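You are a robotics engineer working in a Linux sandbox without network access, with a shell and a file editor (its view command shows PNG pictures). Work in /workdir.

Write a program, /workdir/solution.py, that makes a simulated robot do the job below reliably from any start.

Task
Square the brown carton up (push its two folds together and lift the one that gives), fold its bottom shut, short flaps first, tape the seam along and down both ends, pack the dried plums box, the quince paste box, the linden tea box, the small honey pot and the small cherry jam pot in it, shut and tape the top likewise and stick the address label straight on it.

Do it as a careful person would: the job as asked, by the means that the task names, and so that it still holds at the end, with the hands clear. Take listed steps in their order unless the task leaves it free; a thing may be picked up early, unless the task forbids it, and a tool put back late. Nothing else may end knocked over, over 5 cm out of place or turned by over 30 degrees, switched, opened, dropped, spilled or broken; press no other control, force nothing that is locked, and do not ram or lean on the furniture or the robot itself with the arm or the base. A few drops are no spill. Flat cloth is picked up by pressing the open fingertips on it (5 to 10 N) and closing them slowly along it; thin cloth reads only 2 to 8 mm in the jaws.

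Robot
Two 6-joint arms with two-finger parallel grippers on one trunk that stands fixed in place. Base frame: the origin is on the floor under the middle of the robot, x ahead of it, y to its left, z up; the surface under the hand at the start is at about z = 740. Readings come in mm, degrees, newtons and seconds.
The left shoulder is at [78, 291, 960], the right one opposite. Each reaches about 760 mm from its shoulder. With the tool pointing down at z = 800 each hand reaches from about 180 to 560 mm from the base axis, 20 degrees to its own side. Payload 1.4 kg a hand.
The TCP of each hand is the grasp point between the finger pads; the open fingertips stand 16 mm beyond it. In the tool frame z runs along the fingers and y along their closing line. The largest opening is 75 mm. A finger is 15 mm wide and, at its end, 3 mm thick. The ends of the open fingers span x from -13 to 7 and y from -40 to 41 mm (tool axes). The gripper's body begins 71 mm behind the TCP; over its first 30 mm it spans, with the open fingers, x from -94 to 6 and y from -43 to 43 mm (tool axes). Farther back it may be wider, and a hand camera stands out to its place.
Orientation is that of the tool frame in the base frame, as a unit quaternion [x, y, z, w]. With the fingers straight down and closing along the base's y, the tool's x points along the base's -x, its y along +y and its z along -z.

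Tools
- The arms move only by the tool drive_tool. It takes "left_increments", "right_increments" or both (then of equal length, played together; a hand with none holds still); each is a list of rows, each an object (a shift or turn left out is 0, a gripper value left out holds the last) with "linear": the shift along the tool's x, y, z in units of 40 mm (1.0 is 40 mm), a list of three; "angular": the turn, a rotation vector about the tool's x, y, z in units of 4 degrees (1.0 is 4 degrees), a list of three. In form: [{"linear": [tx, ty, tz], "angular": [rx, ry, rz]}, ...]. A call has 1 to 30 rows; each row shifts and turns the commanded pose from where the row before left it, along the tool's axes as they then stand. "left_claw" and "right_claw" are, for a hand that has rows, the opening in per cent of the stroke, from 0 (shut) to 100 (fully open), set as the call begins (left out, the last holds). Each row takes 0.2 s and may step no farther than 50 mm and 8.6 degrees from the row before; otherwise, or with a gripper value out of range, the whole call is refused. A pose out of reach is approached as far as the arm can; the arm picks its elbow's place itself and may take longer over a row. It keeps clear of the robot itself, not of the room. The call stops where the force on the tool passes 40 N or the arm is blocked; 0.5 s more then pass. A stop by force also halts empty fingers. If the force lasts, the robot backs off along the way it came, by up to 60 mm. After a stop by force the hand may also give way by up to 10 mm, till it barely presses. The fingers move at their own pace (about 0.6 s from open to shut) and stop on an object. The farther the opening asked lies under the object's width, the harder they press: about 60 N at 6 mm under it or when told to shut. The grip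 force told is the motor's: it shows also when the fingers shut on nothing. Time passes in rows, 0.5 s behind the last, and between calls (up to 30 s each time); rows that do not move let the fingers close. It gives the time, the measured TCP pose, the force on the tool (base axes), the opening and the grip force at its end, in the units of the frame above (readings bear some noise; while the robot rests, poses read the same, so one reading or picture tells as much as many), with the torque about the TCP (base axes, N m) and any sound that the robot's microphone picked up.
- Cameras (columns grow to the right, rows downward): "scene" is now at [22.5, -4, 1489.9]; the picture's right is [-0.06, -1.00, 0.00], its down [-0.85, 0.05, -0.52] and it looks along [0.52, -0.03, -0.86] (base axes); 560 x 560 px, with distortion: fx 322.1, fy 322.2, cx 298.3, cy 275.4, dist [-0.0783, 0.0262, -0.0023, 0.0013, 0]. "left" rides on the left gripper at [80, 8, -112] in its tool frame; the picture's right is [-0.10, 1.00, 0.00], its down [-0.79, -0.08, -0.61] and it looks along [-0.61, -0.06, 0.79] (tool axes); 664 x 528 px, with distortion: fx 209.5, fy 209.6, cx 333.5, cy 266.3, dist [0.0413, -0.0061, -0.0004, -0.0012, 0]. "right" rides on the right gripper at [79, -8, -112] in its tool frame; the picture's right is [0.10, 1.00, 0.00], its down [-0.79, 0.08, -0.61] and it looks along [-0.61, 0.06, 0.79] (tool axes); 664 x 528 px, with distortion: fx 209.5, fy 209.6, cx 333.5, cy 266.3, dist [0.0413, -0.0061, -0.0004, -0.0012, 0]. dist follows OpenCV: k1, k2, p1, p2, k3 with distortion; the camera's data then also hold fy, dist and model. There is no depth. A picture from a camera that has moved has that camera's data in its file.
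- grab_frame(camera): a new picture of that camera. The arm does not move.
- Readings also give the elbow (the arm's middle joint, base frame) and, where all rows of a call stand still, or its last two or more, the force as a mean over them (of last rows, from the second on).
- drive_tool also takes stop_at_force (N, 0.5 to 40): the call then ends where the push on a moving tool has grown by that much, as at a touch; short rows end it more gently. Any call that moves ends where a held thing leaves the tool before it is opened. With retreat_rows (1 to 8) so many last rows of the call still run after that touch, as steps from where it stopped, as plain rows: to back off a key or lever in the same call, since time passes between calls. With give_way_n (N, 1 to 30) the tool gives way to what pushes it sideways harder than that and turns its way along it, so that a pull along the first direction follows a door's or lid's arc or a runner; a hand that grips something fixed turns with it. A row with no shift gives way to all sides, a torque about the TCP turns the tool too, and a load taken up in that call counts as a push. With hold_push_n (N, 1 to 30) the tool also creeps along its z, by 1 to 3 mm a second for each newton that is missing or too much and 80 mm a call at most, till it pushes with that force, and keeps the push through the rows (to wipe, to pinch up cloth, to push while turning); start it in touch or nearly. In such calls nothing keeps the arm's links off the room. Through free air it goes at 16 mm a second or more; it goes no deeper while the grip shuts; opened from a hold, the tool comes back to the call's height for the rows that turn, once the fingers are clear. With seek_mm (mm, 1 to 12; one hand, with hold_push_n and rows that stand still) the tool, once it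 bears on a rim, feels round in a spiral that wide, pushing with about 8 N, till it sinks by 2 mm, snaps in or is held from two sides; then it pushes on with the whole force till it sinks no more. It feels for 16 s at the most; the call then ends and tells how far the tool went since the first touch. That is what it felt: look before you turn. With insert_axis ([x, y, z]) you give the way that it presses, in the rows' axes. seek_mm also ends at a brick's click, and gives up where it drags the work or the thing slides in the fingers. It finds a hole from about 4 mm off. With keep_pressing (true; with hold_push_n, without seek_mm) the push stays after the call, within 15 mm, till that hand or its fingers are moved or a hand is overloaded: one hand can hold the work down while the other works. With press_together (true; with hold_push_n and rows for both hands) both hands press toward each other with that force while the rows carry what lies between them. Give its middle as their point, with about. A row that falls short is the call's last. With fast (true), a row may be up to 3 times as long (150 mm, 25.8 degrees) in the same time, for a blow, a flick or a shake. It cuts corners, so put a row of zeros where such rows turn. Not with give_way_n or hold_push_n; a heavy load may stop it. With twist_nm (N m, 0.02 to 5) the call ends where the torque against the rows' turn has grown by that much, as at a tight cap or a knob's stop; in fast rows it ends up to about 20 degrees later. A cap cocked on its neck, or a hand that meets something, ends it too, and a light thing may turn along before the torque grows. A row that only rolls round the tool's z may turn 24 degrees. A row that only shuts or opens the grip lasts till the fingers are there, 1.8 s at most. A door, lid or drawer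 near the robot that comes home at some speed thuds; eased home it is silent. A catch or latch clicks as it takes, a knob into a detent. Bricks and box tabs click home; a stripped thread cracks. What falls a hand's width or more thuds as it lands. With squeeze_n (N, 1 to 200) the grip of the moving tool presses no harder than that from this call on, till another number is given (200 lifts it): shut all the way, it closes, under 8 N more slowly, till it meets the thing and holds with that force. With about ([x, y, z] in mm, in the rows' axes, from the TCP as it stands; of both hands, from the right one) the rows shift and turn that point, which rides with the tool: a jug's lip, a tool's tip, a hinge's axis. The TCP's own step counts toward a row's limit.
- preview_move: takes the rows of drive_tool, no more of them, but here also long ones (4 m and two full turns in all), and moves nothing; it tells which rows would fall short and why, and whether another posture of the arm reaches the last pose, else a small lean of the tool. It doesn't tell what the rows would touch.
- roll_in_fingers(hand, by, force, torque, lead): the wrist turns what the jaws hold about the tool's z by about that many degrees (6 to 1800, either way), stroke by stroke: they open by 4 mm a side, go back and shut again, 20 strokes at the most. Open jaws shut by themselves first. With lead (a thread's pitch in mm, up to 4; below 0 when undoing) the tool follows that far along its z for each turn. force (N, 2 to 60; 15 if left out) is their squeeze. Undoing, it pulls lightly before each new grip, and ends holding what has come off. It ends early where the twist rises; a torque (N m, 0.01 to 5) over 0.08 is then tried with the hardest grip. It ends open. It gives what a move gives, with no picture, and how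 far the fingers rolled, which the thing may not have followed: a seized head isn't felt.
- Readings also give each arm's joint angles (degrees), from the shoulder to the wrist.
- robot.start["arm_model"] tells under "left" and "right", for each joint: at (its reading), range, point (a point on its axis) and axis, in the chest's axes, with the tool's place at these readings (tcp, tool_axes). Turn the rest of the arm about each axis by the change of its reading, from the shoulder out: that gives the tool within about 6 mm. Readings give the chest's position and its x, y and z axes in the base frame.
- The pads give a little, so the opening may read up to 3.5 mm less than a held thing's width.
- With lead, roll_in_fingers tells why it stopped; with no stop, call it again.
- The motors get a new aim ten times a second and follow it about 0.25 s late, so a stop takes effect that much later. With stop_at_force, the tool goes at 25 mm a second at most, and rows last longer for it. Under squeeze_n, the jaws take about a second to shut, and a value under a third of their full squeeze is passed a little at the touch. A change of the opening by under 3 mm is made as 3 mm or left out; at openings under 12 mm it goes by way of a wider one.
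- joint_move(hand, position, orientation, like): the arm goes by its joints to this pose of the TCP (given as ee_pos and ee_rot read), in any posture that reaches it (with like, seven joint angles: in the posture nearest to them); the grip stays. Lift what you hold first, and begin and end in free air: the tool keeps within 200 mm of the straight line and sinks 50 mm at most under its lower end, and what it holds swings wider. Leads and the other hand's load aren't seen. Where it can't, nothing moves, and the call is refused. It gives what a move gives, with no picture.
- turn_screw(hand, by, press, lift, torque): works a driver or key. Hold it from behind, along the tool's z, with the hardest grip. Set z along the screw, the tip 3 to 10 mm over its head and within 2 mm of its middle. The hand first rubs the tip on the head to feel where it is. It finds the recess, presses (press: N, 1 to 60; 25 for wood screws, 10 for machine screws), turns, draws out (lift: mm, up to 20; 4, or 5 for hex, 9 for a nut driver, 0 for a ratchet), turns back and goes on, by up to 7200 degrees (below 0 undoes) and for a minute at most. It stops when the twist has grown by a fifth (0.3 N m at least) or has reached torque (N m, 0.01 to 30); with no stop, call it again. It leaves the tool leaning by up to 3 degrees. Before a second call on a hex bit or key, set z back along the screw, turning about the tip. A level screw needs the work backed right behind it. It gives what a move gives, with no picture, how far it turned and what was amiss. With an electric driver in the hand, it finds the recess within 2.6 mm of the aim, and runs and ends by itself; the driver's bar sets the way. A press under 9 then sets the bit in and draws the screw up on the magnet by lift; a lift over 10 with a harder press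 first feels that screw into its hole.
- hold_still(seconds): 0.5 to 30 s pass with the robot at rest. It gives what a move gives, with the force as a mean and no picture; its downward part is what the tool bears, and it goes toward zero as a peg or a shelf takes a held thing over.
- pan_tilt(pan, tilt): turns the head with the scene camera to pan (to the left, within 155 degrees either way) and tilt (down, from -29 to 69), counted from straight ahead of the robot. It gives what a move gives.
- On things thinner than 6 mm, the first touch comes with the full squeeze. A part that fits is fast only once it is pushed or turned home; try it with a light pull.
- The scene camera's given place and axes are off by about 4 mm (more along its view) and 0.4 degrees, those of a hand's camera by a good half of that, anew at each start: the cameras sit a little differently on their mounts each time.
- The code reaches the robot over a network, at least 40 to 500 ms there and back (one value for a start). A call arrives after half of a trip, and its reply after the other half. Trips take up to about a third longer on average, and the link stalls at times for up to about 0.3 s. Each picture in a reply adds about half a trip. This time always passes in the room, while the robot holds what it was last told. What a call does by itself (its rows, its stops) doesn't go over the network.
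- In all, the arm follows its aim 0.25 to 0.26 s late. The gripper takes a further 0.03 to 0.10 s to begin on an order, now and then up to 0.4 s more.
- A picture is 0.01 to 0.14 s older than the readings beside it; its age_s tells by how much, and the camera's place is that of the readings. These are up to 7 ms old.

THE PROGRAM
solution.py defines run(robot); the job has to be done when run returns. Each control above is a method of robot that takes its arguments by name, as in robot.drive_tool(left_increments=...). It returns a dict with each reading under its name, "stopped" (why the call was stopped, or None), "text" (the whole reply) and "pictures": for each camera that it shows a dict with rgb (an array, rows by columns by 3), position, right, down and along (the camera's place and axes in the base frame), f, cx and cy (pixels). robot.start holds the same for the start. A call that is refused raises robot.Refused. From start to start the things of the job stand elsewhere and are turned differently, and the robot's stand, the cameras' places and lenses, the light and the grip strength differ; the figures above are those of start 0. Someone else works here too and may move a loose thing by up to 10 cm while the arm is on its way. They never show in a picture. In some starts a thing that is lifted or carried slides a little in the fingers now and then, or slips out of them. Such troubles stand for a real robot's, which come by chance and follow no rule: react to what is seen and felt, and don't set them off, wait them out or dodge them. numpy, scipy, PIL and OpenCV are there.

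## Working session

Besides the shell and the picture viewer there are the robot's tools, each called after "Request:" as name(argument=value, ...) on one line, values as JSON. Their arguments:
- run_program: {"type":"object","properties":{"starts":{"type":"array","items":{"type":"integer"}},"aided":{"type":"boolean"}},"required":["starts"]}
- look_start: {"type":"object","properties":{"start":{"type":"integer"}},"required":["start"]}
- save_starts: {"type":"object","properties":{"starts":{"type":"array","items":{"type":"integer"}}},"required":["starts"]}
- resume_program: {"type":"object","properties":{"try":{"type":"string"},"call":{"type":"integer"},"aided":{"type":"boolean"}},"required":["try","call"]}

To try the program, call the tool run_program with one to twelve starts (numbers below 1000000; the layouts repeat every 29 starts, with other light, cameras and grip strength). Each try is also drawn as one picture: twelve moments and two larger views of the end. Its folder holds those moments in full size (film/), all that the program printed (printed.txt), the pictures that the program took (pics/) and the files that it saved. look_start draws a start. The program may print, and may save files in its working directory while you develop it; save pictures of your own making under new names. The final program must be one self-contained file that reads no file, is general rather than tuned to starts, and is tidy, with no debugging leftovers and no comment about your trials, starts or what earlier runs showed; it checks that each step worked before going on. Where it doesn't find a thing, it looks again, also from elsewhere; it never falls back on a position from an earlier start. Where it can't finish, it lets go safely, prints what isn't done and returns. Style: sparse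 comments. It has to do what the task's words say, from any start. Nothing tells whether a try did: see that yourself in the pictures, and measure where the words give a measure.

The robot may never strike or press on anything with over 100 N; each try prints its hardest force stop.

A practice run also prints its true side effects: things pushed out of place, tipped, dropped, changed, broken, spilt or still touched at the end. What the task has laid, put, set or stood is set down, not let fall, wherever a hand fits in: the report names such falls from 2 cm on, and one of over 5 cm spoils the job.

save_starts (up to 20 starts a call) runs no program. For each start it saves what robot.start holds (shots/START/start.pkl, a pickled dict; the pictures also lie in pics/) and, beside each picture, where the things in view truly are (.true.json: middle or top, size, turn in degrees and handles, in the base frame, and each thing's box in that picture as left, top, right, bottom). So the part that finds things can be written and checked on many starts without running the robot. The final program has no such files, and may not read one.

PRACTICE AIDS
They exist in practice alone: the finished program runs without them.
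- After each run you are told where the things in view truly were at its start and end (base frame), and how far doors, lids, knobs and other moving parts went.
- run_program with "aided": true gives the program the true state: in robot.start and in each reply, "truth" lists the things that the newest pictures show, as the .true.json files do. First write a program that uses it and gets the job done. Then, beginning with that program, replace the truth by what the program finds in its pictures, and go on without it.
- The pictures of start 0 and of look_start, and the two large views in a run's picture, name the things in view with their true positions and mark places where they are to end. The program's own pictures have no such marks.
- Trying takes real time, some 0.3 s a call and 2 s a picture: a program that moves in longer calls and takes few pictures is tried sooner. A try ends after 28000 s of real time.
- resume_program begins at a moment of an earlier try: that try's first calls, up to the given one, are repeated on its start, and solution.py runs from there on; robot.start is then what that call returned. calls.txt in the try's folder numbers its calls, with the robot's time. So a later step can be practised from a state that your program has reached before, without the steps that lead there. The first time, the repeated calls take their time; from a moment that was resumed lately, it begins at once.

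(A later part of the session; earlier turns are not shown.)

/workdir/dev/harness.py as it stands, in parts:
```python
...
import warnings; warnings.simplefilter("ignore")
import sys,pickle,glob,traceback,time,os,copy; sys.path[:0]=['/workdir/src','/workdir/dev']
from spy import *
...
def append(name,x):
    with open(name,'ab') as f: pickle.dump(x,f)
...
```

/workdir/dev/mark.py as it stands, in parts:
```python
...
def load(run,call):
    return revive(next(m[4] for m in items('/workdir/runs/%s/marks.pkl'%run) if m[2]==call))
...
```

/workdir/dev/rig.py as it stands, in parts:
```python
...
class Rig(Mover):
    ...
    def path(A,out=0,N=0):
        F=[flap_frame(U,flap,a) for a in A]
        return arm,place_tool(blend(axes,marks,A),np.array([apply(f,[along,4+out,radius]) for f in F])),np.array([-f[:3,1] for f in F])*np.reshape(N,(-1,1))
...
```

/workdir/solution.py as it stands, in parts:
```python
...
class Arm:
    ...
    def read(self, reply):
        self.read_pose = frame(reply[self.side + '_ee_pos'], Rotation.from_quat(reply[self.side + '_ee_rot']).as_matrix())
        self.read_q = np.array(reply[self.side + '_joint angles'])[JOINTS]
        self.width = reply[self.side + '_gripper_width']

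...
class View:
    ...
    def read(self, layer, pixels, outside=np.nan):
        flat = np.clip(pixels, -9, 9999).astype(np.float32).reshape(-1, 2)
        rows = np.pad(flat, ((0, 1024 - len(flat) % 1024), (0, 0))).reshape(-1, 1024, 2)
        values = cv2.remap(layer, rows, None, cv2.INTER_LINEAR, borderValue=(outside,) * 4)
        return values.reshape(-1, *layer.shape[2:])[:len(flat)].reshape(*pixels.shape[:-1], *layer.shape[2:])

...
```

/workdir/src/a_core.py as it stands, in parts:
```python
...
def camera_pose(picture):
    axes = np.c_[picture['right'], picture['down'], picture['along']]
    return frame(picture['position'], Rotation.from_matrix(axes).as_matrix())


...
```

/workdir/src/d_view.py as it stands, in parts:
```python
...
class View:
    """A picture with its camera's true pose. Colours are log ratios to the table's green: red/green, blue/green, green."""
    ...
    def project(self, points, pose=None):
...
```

View /workdir/dev/m.png

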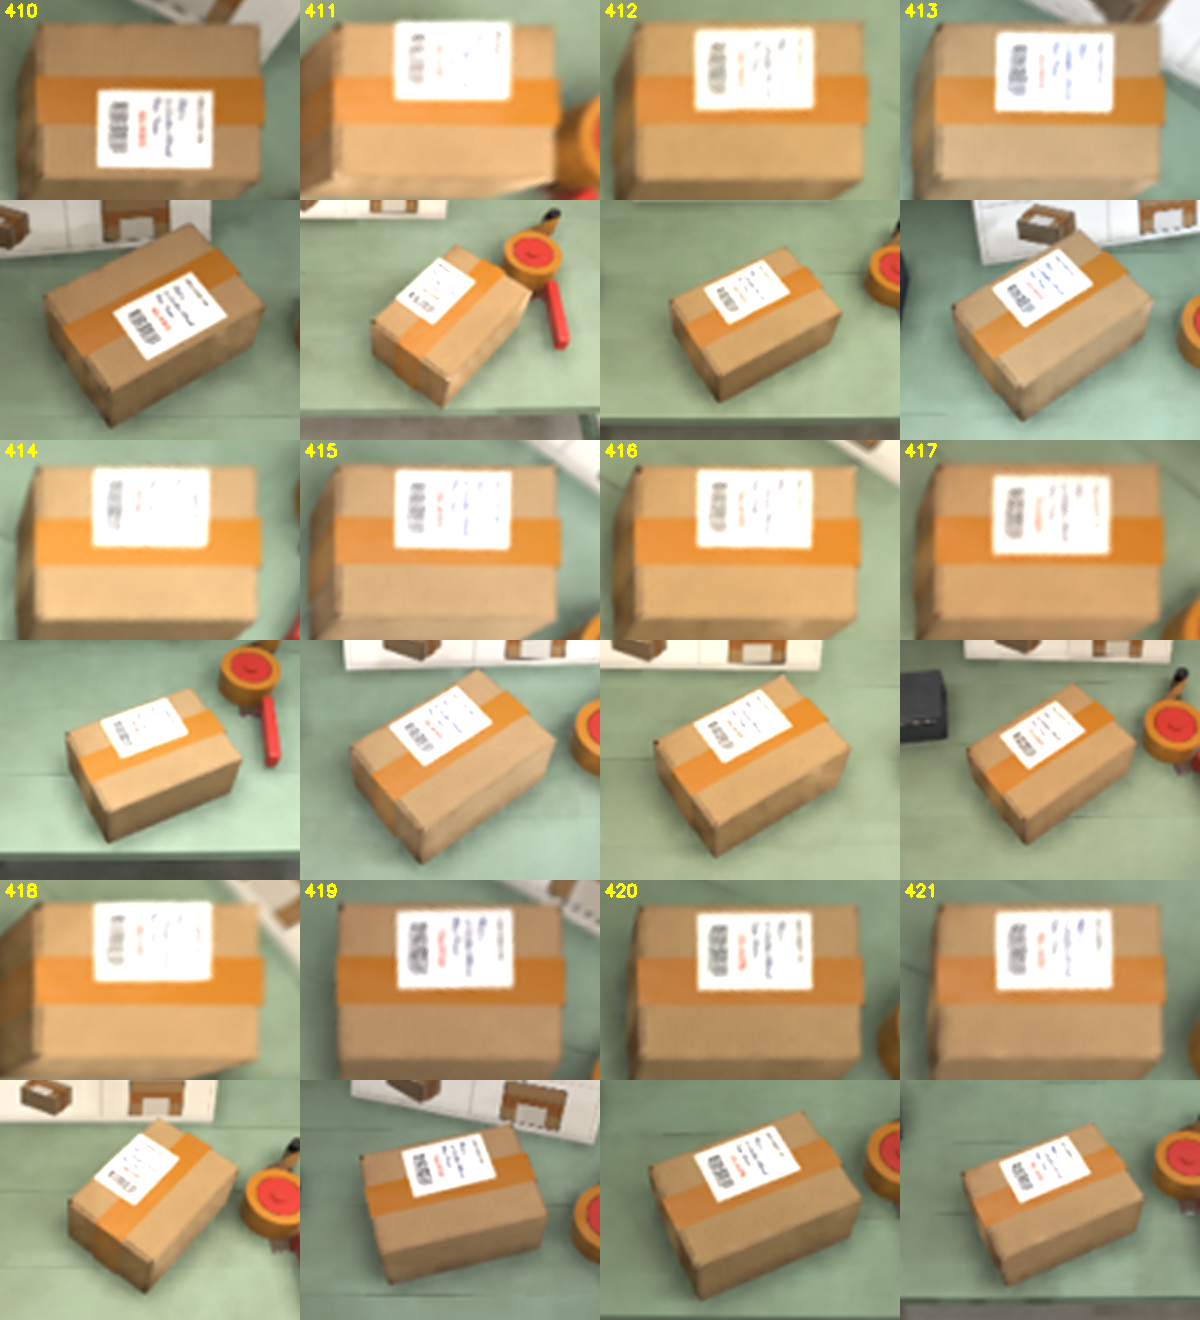

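View /workdir/runs/112_start410/film.png

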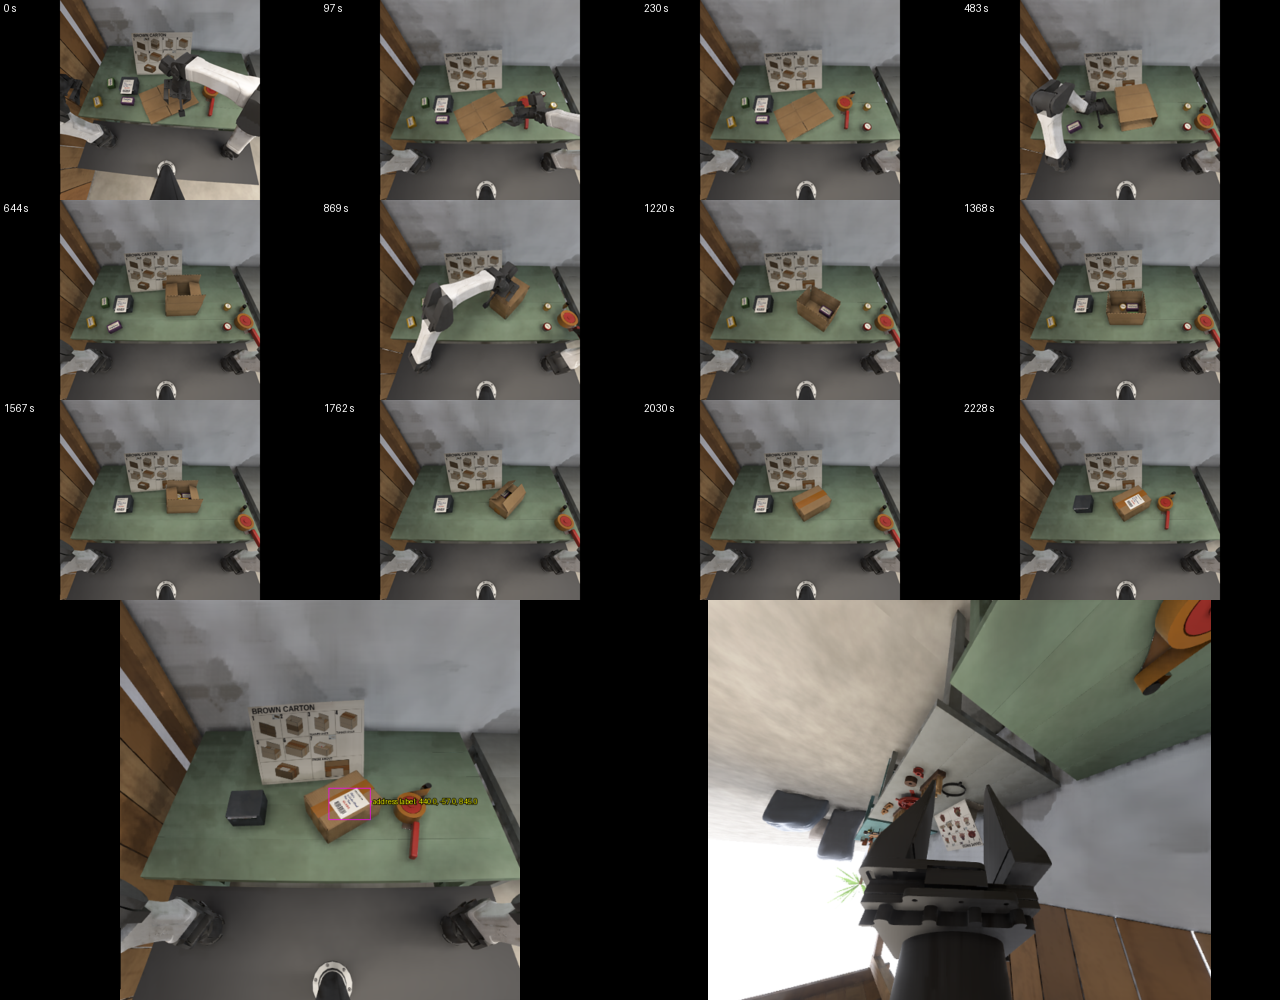

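```bash
cd /workdir && ls runs/112_start410/pics | grep png | sort -n | tr '\n' ' '; echo; sed -n '1,3p;700,703p' runs/112_start410/calls.txt | cut -c1-200; cat runs/112_start410/pics/974_right.json | head -c 700; echo; grep -n "def tape_cover" -A14 src/e_eyes.py; grep -n "class View" -A45 src/d_view.py | cut -c1-170
```

```text
000_left.png 000_right.png 000_scene.png 009_scene.png 014_left.png 019_left.png 023_left.png 029_left.png 034_left.png 039_left.png 044_left.png 049_left.png 054_left.png 064_right.png 069_right.png 074_right.png 079_right.png 084_right.png 088_right.png 093_right.png 098_right.png 102_right.png 107_scene.png 110_scene.png 117_right.png 139_scene.png 146_right.png 171_scene.png 188_scene.png 194_left.png 214_scene.png 223_right.png 245_scene.png 270_scene.png 302_scene.png 327_scene.png 350_scene.png 372_scene.png 411_scene.png 433_scene.png 451_scene.png 460_scene.png 469_right.png 478_right.png 494_right.png 596_scene.png 618_scene.png 648_scene.png 655_left.png 680_scene.png 704_scene.png 710_left.png 730_scene.png 739_right.png 761_scene.png 767_right.png 785_scene.png 793_left.png 816_scene.png 839_scene.png 860_scene.png 895_scene.png 917_scene.png 941_scene.png 956_scene.png 964_right.png 974_right.png 993_right.png 1078_scene.png 1102_scene.png 1110_left.png 1126_right.png 1164_scene.png 1171_right.png 1196_scene.png 
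1 0.2 s preview_move
2 3.1 s drive_tool
3 4.1 s joint_move
700 1347.9 s drive_tool
701 1349.1 s drive_tool
702 1353.8 s drive_tool
703 1355.0 s drive_tool
{"position": [302.0, -566.1, 941.3], "right": [0.2082, -0.9766, -0.053], "down": [-0.9154, -0.2137, 0.3412], "along": [-0.3446, -0.0227, -0.9385], "f": 209.5, "cx": 333.5, "cy": 266.3, "fy": 209.6, "dist": [0.0413, -0.0061, -0.0004, -0.0012, 0], "model": "radial", "age_s": 0.042}
278:    def tape_cover(self):
279-        """How much of the seam, and of the upper part of the nearer end, shows the tape's stronger colour."""
280-        view, across = self.look(), [-50, -40, 40, 50, -7, 7]
281-        end = np.sign(self.box[:3, 0] @ (view.pose - self.box)[:3, 3]) * OUTSIDE[0]
282-        spots = grid(np.linspace(-102, 102, 15), across, OUTSIDE[2])
283-        if apply(inverse(self.box), view.pose[:3, 3])[0] / end > 2:
284-            spots = np.vstack([spots, grid(end, across, OUTSIDE[2] - np.arange(12, 37, 8)).swapaxes(0, 1)])
285-        strength = view.at(view.colour, apply(self.box, spots)) @ [1, -1, 0]
286-        return np.mean(strength[:, 4:].min(1) > np.median(strength[:, :4]) + .2)
287-
288-    def note(self, box, angles=()):
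289-        self.box = box
290-        self.angles.update(angles)
291-        self.blocks['carton'] = solid(box, FLAP * np.cos(np.radians(np.clip(min(self.angles.values()), 0, 90))))
292-
13:class View:
14-    """A picture with its camera's true pose. Colours are log ratios to the table's green: red/green, blue/green, green."""
15-
16-    def __init__(self, picture, pose, balls=(), green=None):
17-        self.pose, self.tints = pose, {}
18-        self.focal, self.middle = np.array([picture['f'], picture['fy']]), np.array([picture['cx'], picture['cy']])
19-        self.dist = np.array(picture['dist'], float)
20-        self.rgb = cv2.GaussianBlur(np.asarray(picture['rgb'], np.float32), (0, 0), .6) + 6
21-        self.clear = np.ones(self.rgb.shape[:2], np.float32)
22-        self.hide(balls)
23-        red, mid, blue = np.log(self.rgb).transpose(2, 0, 1)
24-        colour = np.dstack([red - mid, blue - mid, mid])
25-        spots = grid(np.arange(380, 700, 8), np.arange(-500, 500, 8), TABLE)
26-        seen = self.at(colour, spots)[self.at(self.clear, spots, 0) > .9]
27-        seen = seen[(seen[:, 0] < 0) & (seen[:, 1] < 0) & (seen[:, :2].sum(1) < -.16) & (seen[:, 2] > 3.9)]
28-        self.green = np.median(seen, 0) if green is None or len(seen) > 600 else green
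29-        self.colour = (colour - self.green).astype(np.float32)
30-
31-    def hide(self, balls):
32-        ring = np.radians(np.arange(0, 360, 30))
33-        for *centre, radius in balls:
34-            ray = centre - self.pose[:3, 3]
35-            if ray @ self.pose[:3, 2] > radius + np.linalg.norm(ray) * .35:
36-                across = pointing(ray, self.pose[:3, 1] + .1)[:, :2] * (radius + 3 + np.linalg.norm(ray) / 60)
37-                self.fill(self.clear, centre + np.c_[np.cos(ring), np.sin(ring)] @ across.T, 0)
38-
39-    def fill(self, layer, points, value=1):
40-        corners = np.clip(self.project(points), -3000, 3000) * 16
41-        cv2.fillConvexPoly(layer, cv2.convexHull(corners.astype(np.int32)), value, shift=4)
42-
43-    def project(self, points, pose=None):
44-        pose = self.pose if pose is None else pose
45-        v = (np.asarray(points, float) - pose[:3, 3]) @ pose[:3, :3]
46-        x, y = np.moveaxis(v[..., :2] / np.maximum(v[..., 2:], 1e-3), -1, 0)
47-        k1, k2, p1, p2, k3 = self.dist
48-        r = np.minimum(x * x + y * y, 5)
49-        k = 1 + r * (k1 + r * (k2 + r * k3))
50-        bent = np.stack([x * k + 2 * p1 * x * y + p2 * (r + 2 * x * x), y * k + 2 * p2 * x * y + p1 * (r + 2 * y * y)], -1)
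51-        return bent * self.focal + self.middle
52-
53-    def read(self, layer, pixels, outside=np.nan):
54-        flat = np.clip(pixels, -9, 9999).astype(np.float32).reshape(-1, 2)
55-        rows = np.pad(flat, ((0, 1024 - len(flat) % 1024), (0, 0))).reshape(-1, 1024, 2)
56-        values = cv2.remap(layer, rows, None, cv2.INTER_LINEAR, borderValue=(outside,) * 4)
57-        return values.reshape(-1, *layer.shape[2:])[:len(flat)].reshape(*pixels.shape[:-1], *layer.shape[2:])
58-
```

```bash
cd /workdir && cat > /tmp/chk.py <<'EOF'
import sys,glob,json,os,re; sys.path[:0]=['/workdir/src','/workdir/dev']
from j_job import *
def pics(d):
    r=[(int(os.path.basename(f).split('_')[0]),os.path.basename(f).split('_')[1][:-4],f) for f in glob.glob(d+'/pics/*.png')]
    return sorted(r)
def crop(f,pt,w,h,W,H):
    p=json.load(open(f[:-4]+'.json')); p['rgb']=cv2.imread(f)[:,:,::-1]
    v=View(p,camera_pose(p)); c=v.project(np.array(pt,float))
    t=cv2.getRectSubPix(cv2.imread(f),(w,h),(float(c[0]),float(c[1])))
    return np.clip(cv2.resize(t,(W,H),interpolation=cv2.INTER_CUBIC)*1.2,0,255).astype(np.uint8)
A,B=[],[]
for d in sorted(glob.glob('/workdir/runs/112_start*')):
    P=pics(d); s=''.join(k[0] for _,k,_ in P)
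    tr=[m.end() for m in re.finditer('srrr(?=s)',s)]
    lastleft=s.rindex('l'); prevleft=s.rindex('l',0,lastleft)
    bottom=max(t for t in tr if t<prevleft)
    print(d[-3:],s[22:],P[bottom][0],P[prevleft+1][0],P[lastleft+1][:2])
    a=np.hstack([crop(P[bottom][2],[480,-110,800],170,150,220,194),crop(P[prevleft+1][2],[400,0,790],125,110,220,194)])
    cv2.putText(a,d[-3:],(4,16),0,.55,(0,255,255),2); A.append(a)
    b=crop(P[lastleft+1][2],[480,-70,810],320,240,400,300); cv2.putText(b,d[-3:],(4,16),0,.55,(0,255,255),2); B.append(b)
cv2.imwrite('/workdir/dev/m1.png',np.vstack([np.hstack(A[i:i+3]) for i in range(0,12,3)]))
cv2.imwrite('/workdir/dev/m2.png',np.vstack([np.hstack(B[i:i+3]) for i in range(0,12,3)]))
EOF
OMP_NUM_THREADS=1 timeout 200 python3 /tmp/chk.py
```

```text
410 ssrsrsslsrssssssssssrrrssslsslsrsrslsssssssrrrsslrsrs 596 816 (1126, 'right')
411 slsrslsrsrssssssssssrrrsrrrssrrrssslslssrsrslsssssssssssrrrslrsrs 855 1091 (1452, 'right')
412 ssrslslsrslsslslsrsssssssssssrrrssslslsrsrslssssssssrrrsslrsrs 731 933 (1259, 'right')
413 slslsrsssssssssssrrrssslslsrsrsrslssssssssrrrsslrsrs 573 801 (1146, 'right')
414 ssrsrslslsrsssssssssssrrrsssslsslsrssrslsssssssrrrsslrsrs 644 935 (1258, 'right')
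415 sslslsrsssssssssssrrrssslslsrsrslsssssssssssrrrsslrsrs 581 793 (1177, 'right')
416 sslsrslsrssssssssssrrrssslsslsrsrslsssssssrrrsslrsrs 579 801 (1086, 'right')
417 sslsrsrsssssssssssrrrssslslsrsrslsssssssrrrsslrsrs 575 768 (1067, 'right')
418 sslsrsrsssssssssssrrrssslslsrsrsrslssssssssrrrslrsrs 574 795 (1084, 'right')
419 slslsrslsrsssssssssssssssrrrssslslsrsrslsssssssrrrssrrrsslrsrs 726 931 (1380, 'right')
420 ssrslsrsrslsrssssssssssrrrssslslsrsrslsssssssssrrrsslrsrs 641 838 (1183, 'right')
421 slsrslsrssssssssssrrrssslslssrsrslssssssssrrrsslrsrs 606 834 (1153, 'right')
```

View /workdir/dev/m1.png

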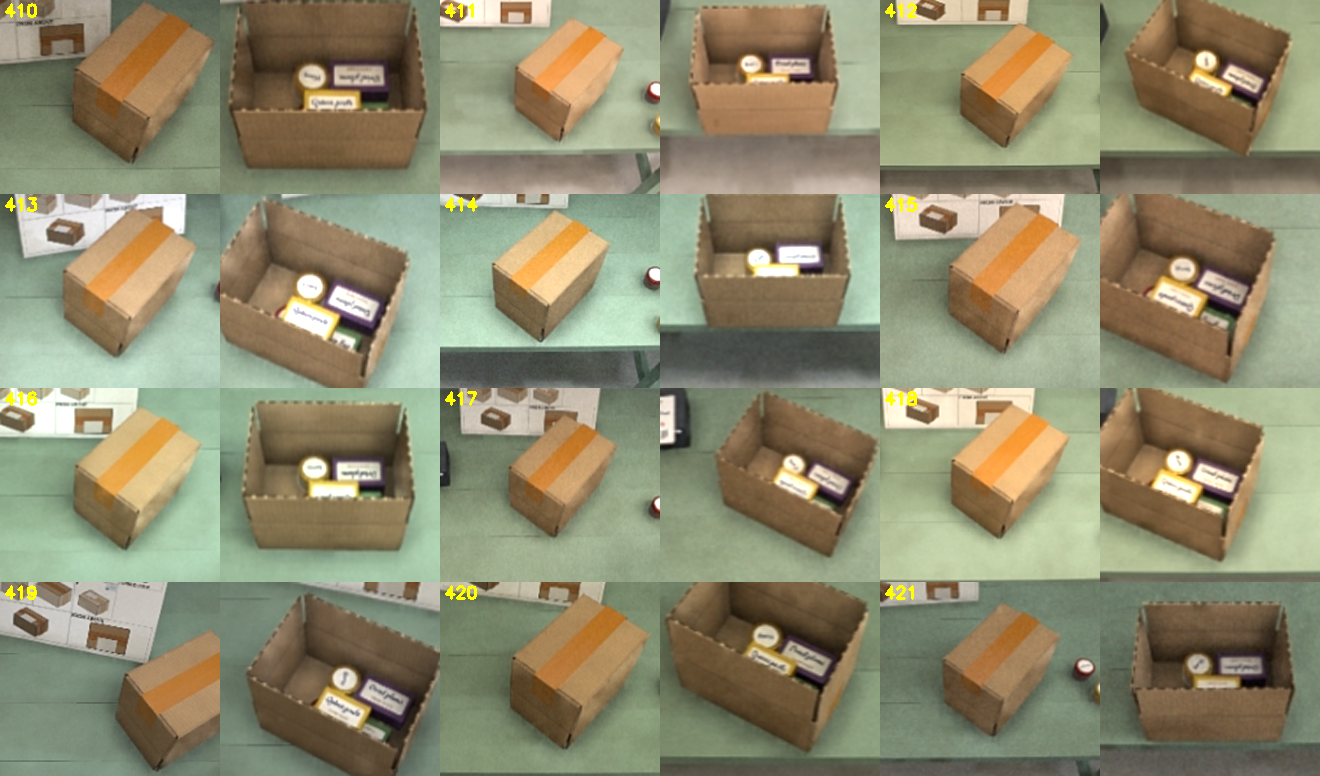

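View /workdir/dev/m2.png

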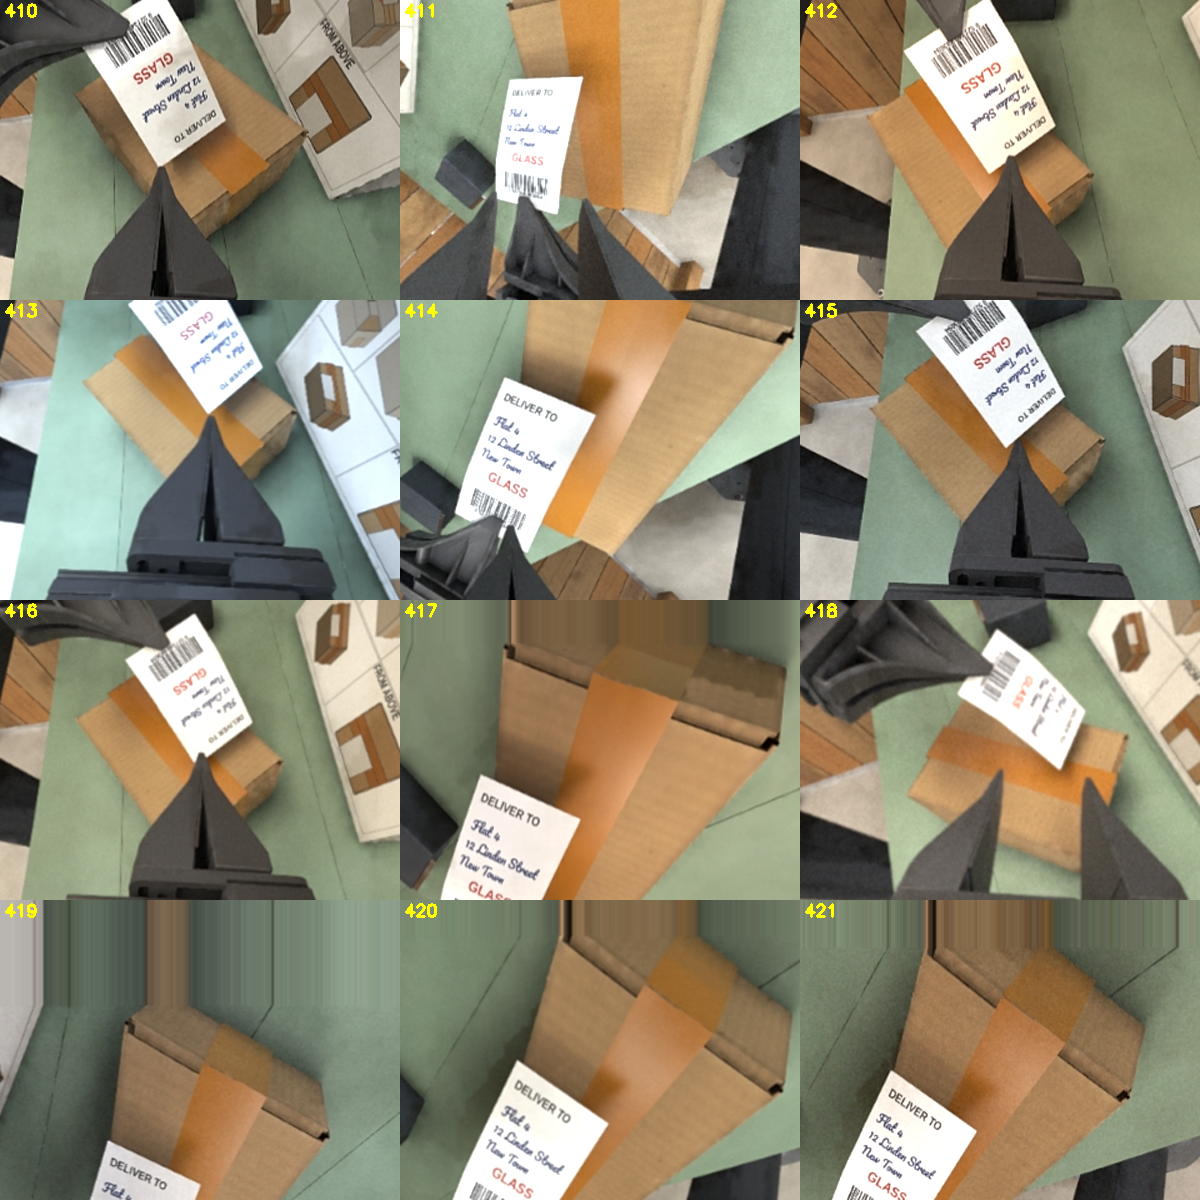

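```bash
cd /workdir && cat > /tmp/chk2.py <<'EOF'
exec(open('/tmp/chk.py').read().split('A,B=')[0])
def vivid(t):
    l=cv2.cvtColor(t,cv2.COLOR_BGR2HSV).astype(np.float32); l[...,2]=255*(l[...,2]/255)**.6; l[...,1]=np.clip((l[...,1]-60)*1.9,0,255)
    return cv2.cvtColor(l.astype(np.uint8),cv2.COLOR_HSV2BGR)
A=[]
for d in sorted(glob.glob('/workdir/runs/112_start*')):
    P=pics(d); s=''.join(k[0] for _,k,_ in P)
    tr=[m.end() for m in re.finditer('srrr(?=s)',s)]
    lastleft=s.rindex('l'); prevleft=s.rindex('l',0,lastleft)
    bottom=max(t for t in tr if t<prevleft); after=s.index('l',bottom)-1
    a=np.hstack([vivid(crop(P[bottom][2],[460,-110,800],130,130,220,220)),vivid(crop(P[after][2],[400,0,790],140,140,220,220))])
    cv2.putText(a,d[-3:],(4,16),0,.55,(0,0,0),2); A.append(a)
cv2.imwrite('/workdir/dev/m1.png',np.vstack([np.hstack(A[i:i+3]) for i in range(0,12,3)]))
EOF
OMP_NUM_THREADS=1 timeout 200 python3 /tmp/chk2.py; grep -n "#" solution.py | grep -iv "^[0-9]*:# ----" | cut -c1-60,100-260 | grep -i "start \|trial\|earlier\|run \|debug\|todo" ; python3 -m pyflakes solution.py 2>&1 | head
```

```text
1945:TOP_START = ROLLER_RADIUS * np.pi / 2      # distances edge
python3.13: No module named pyflakes
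```

View /workdir/dev/m1.png

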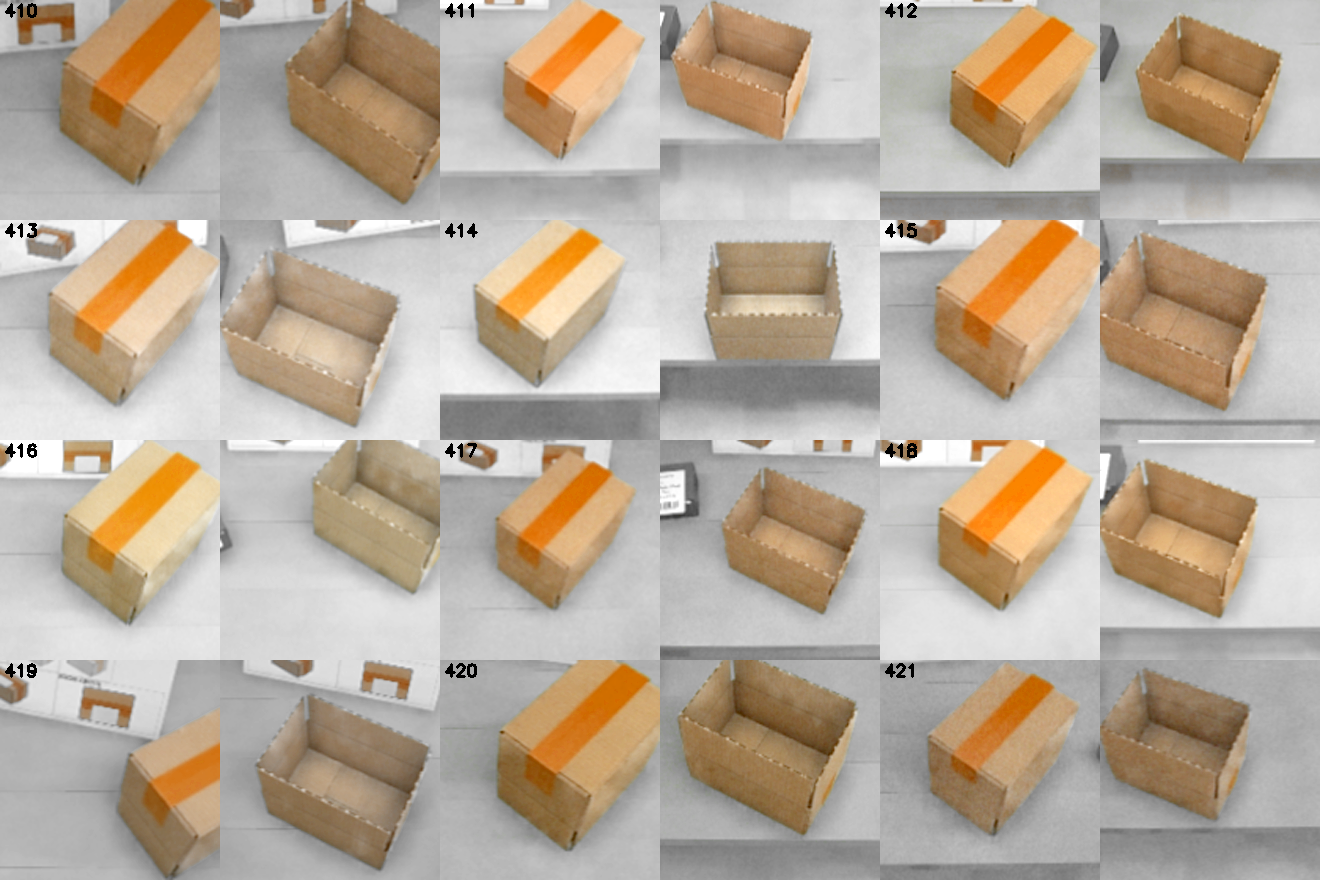

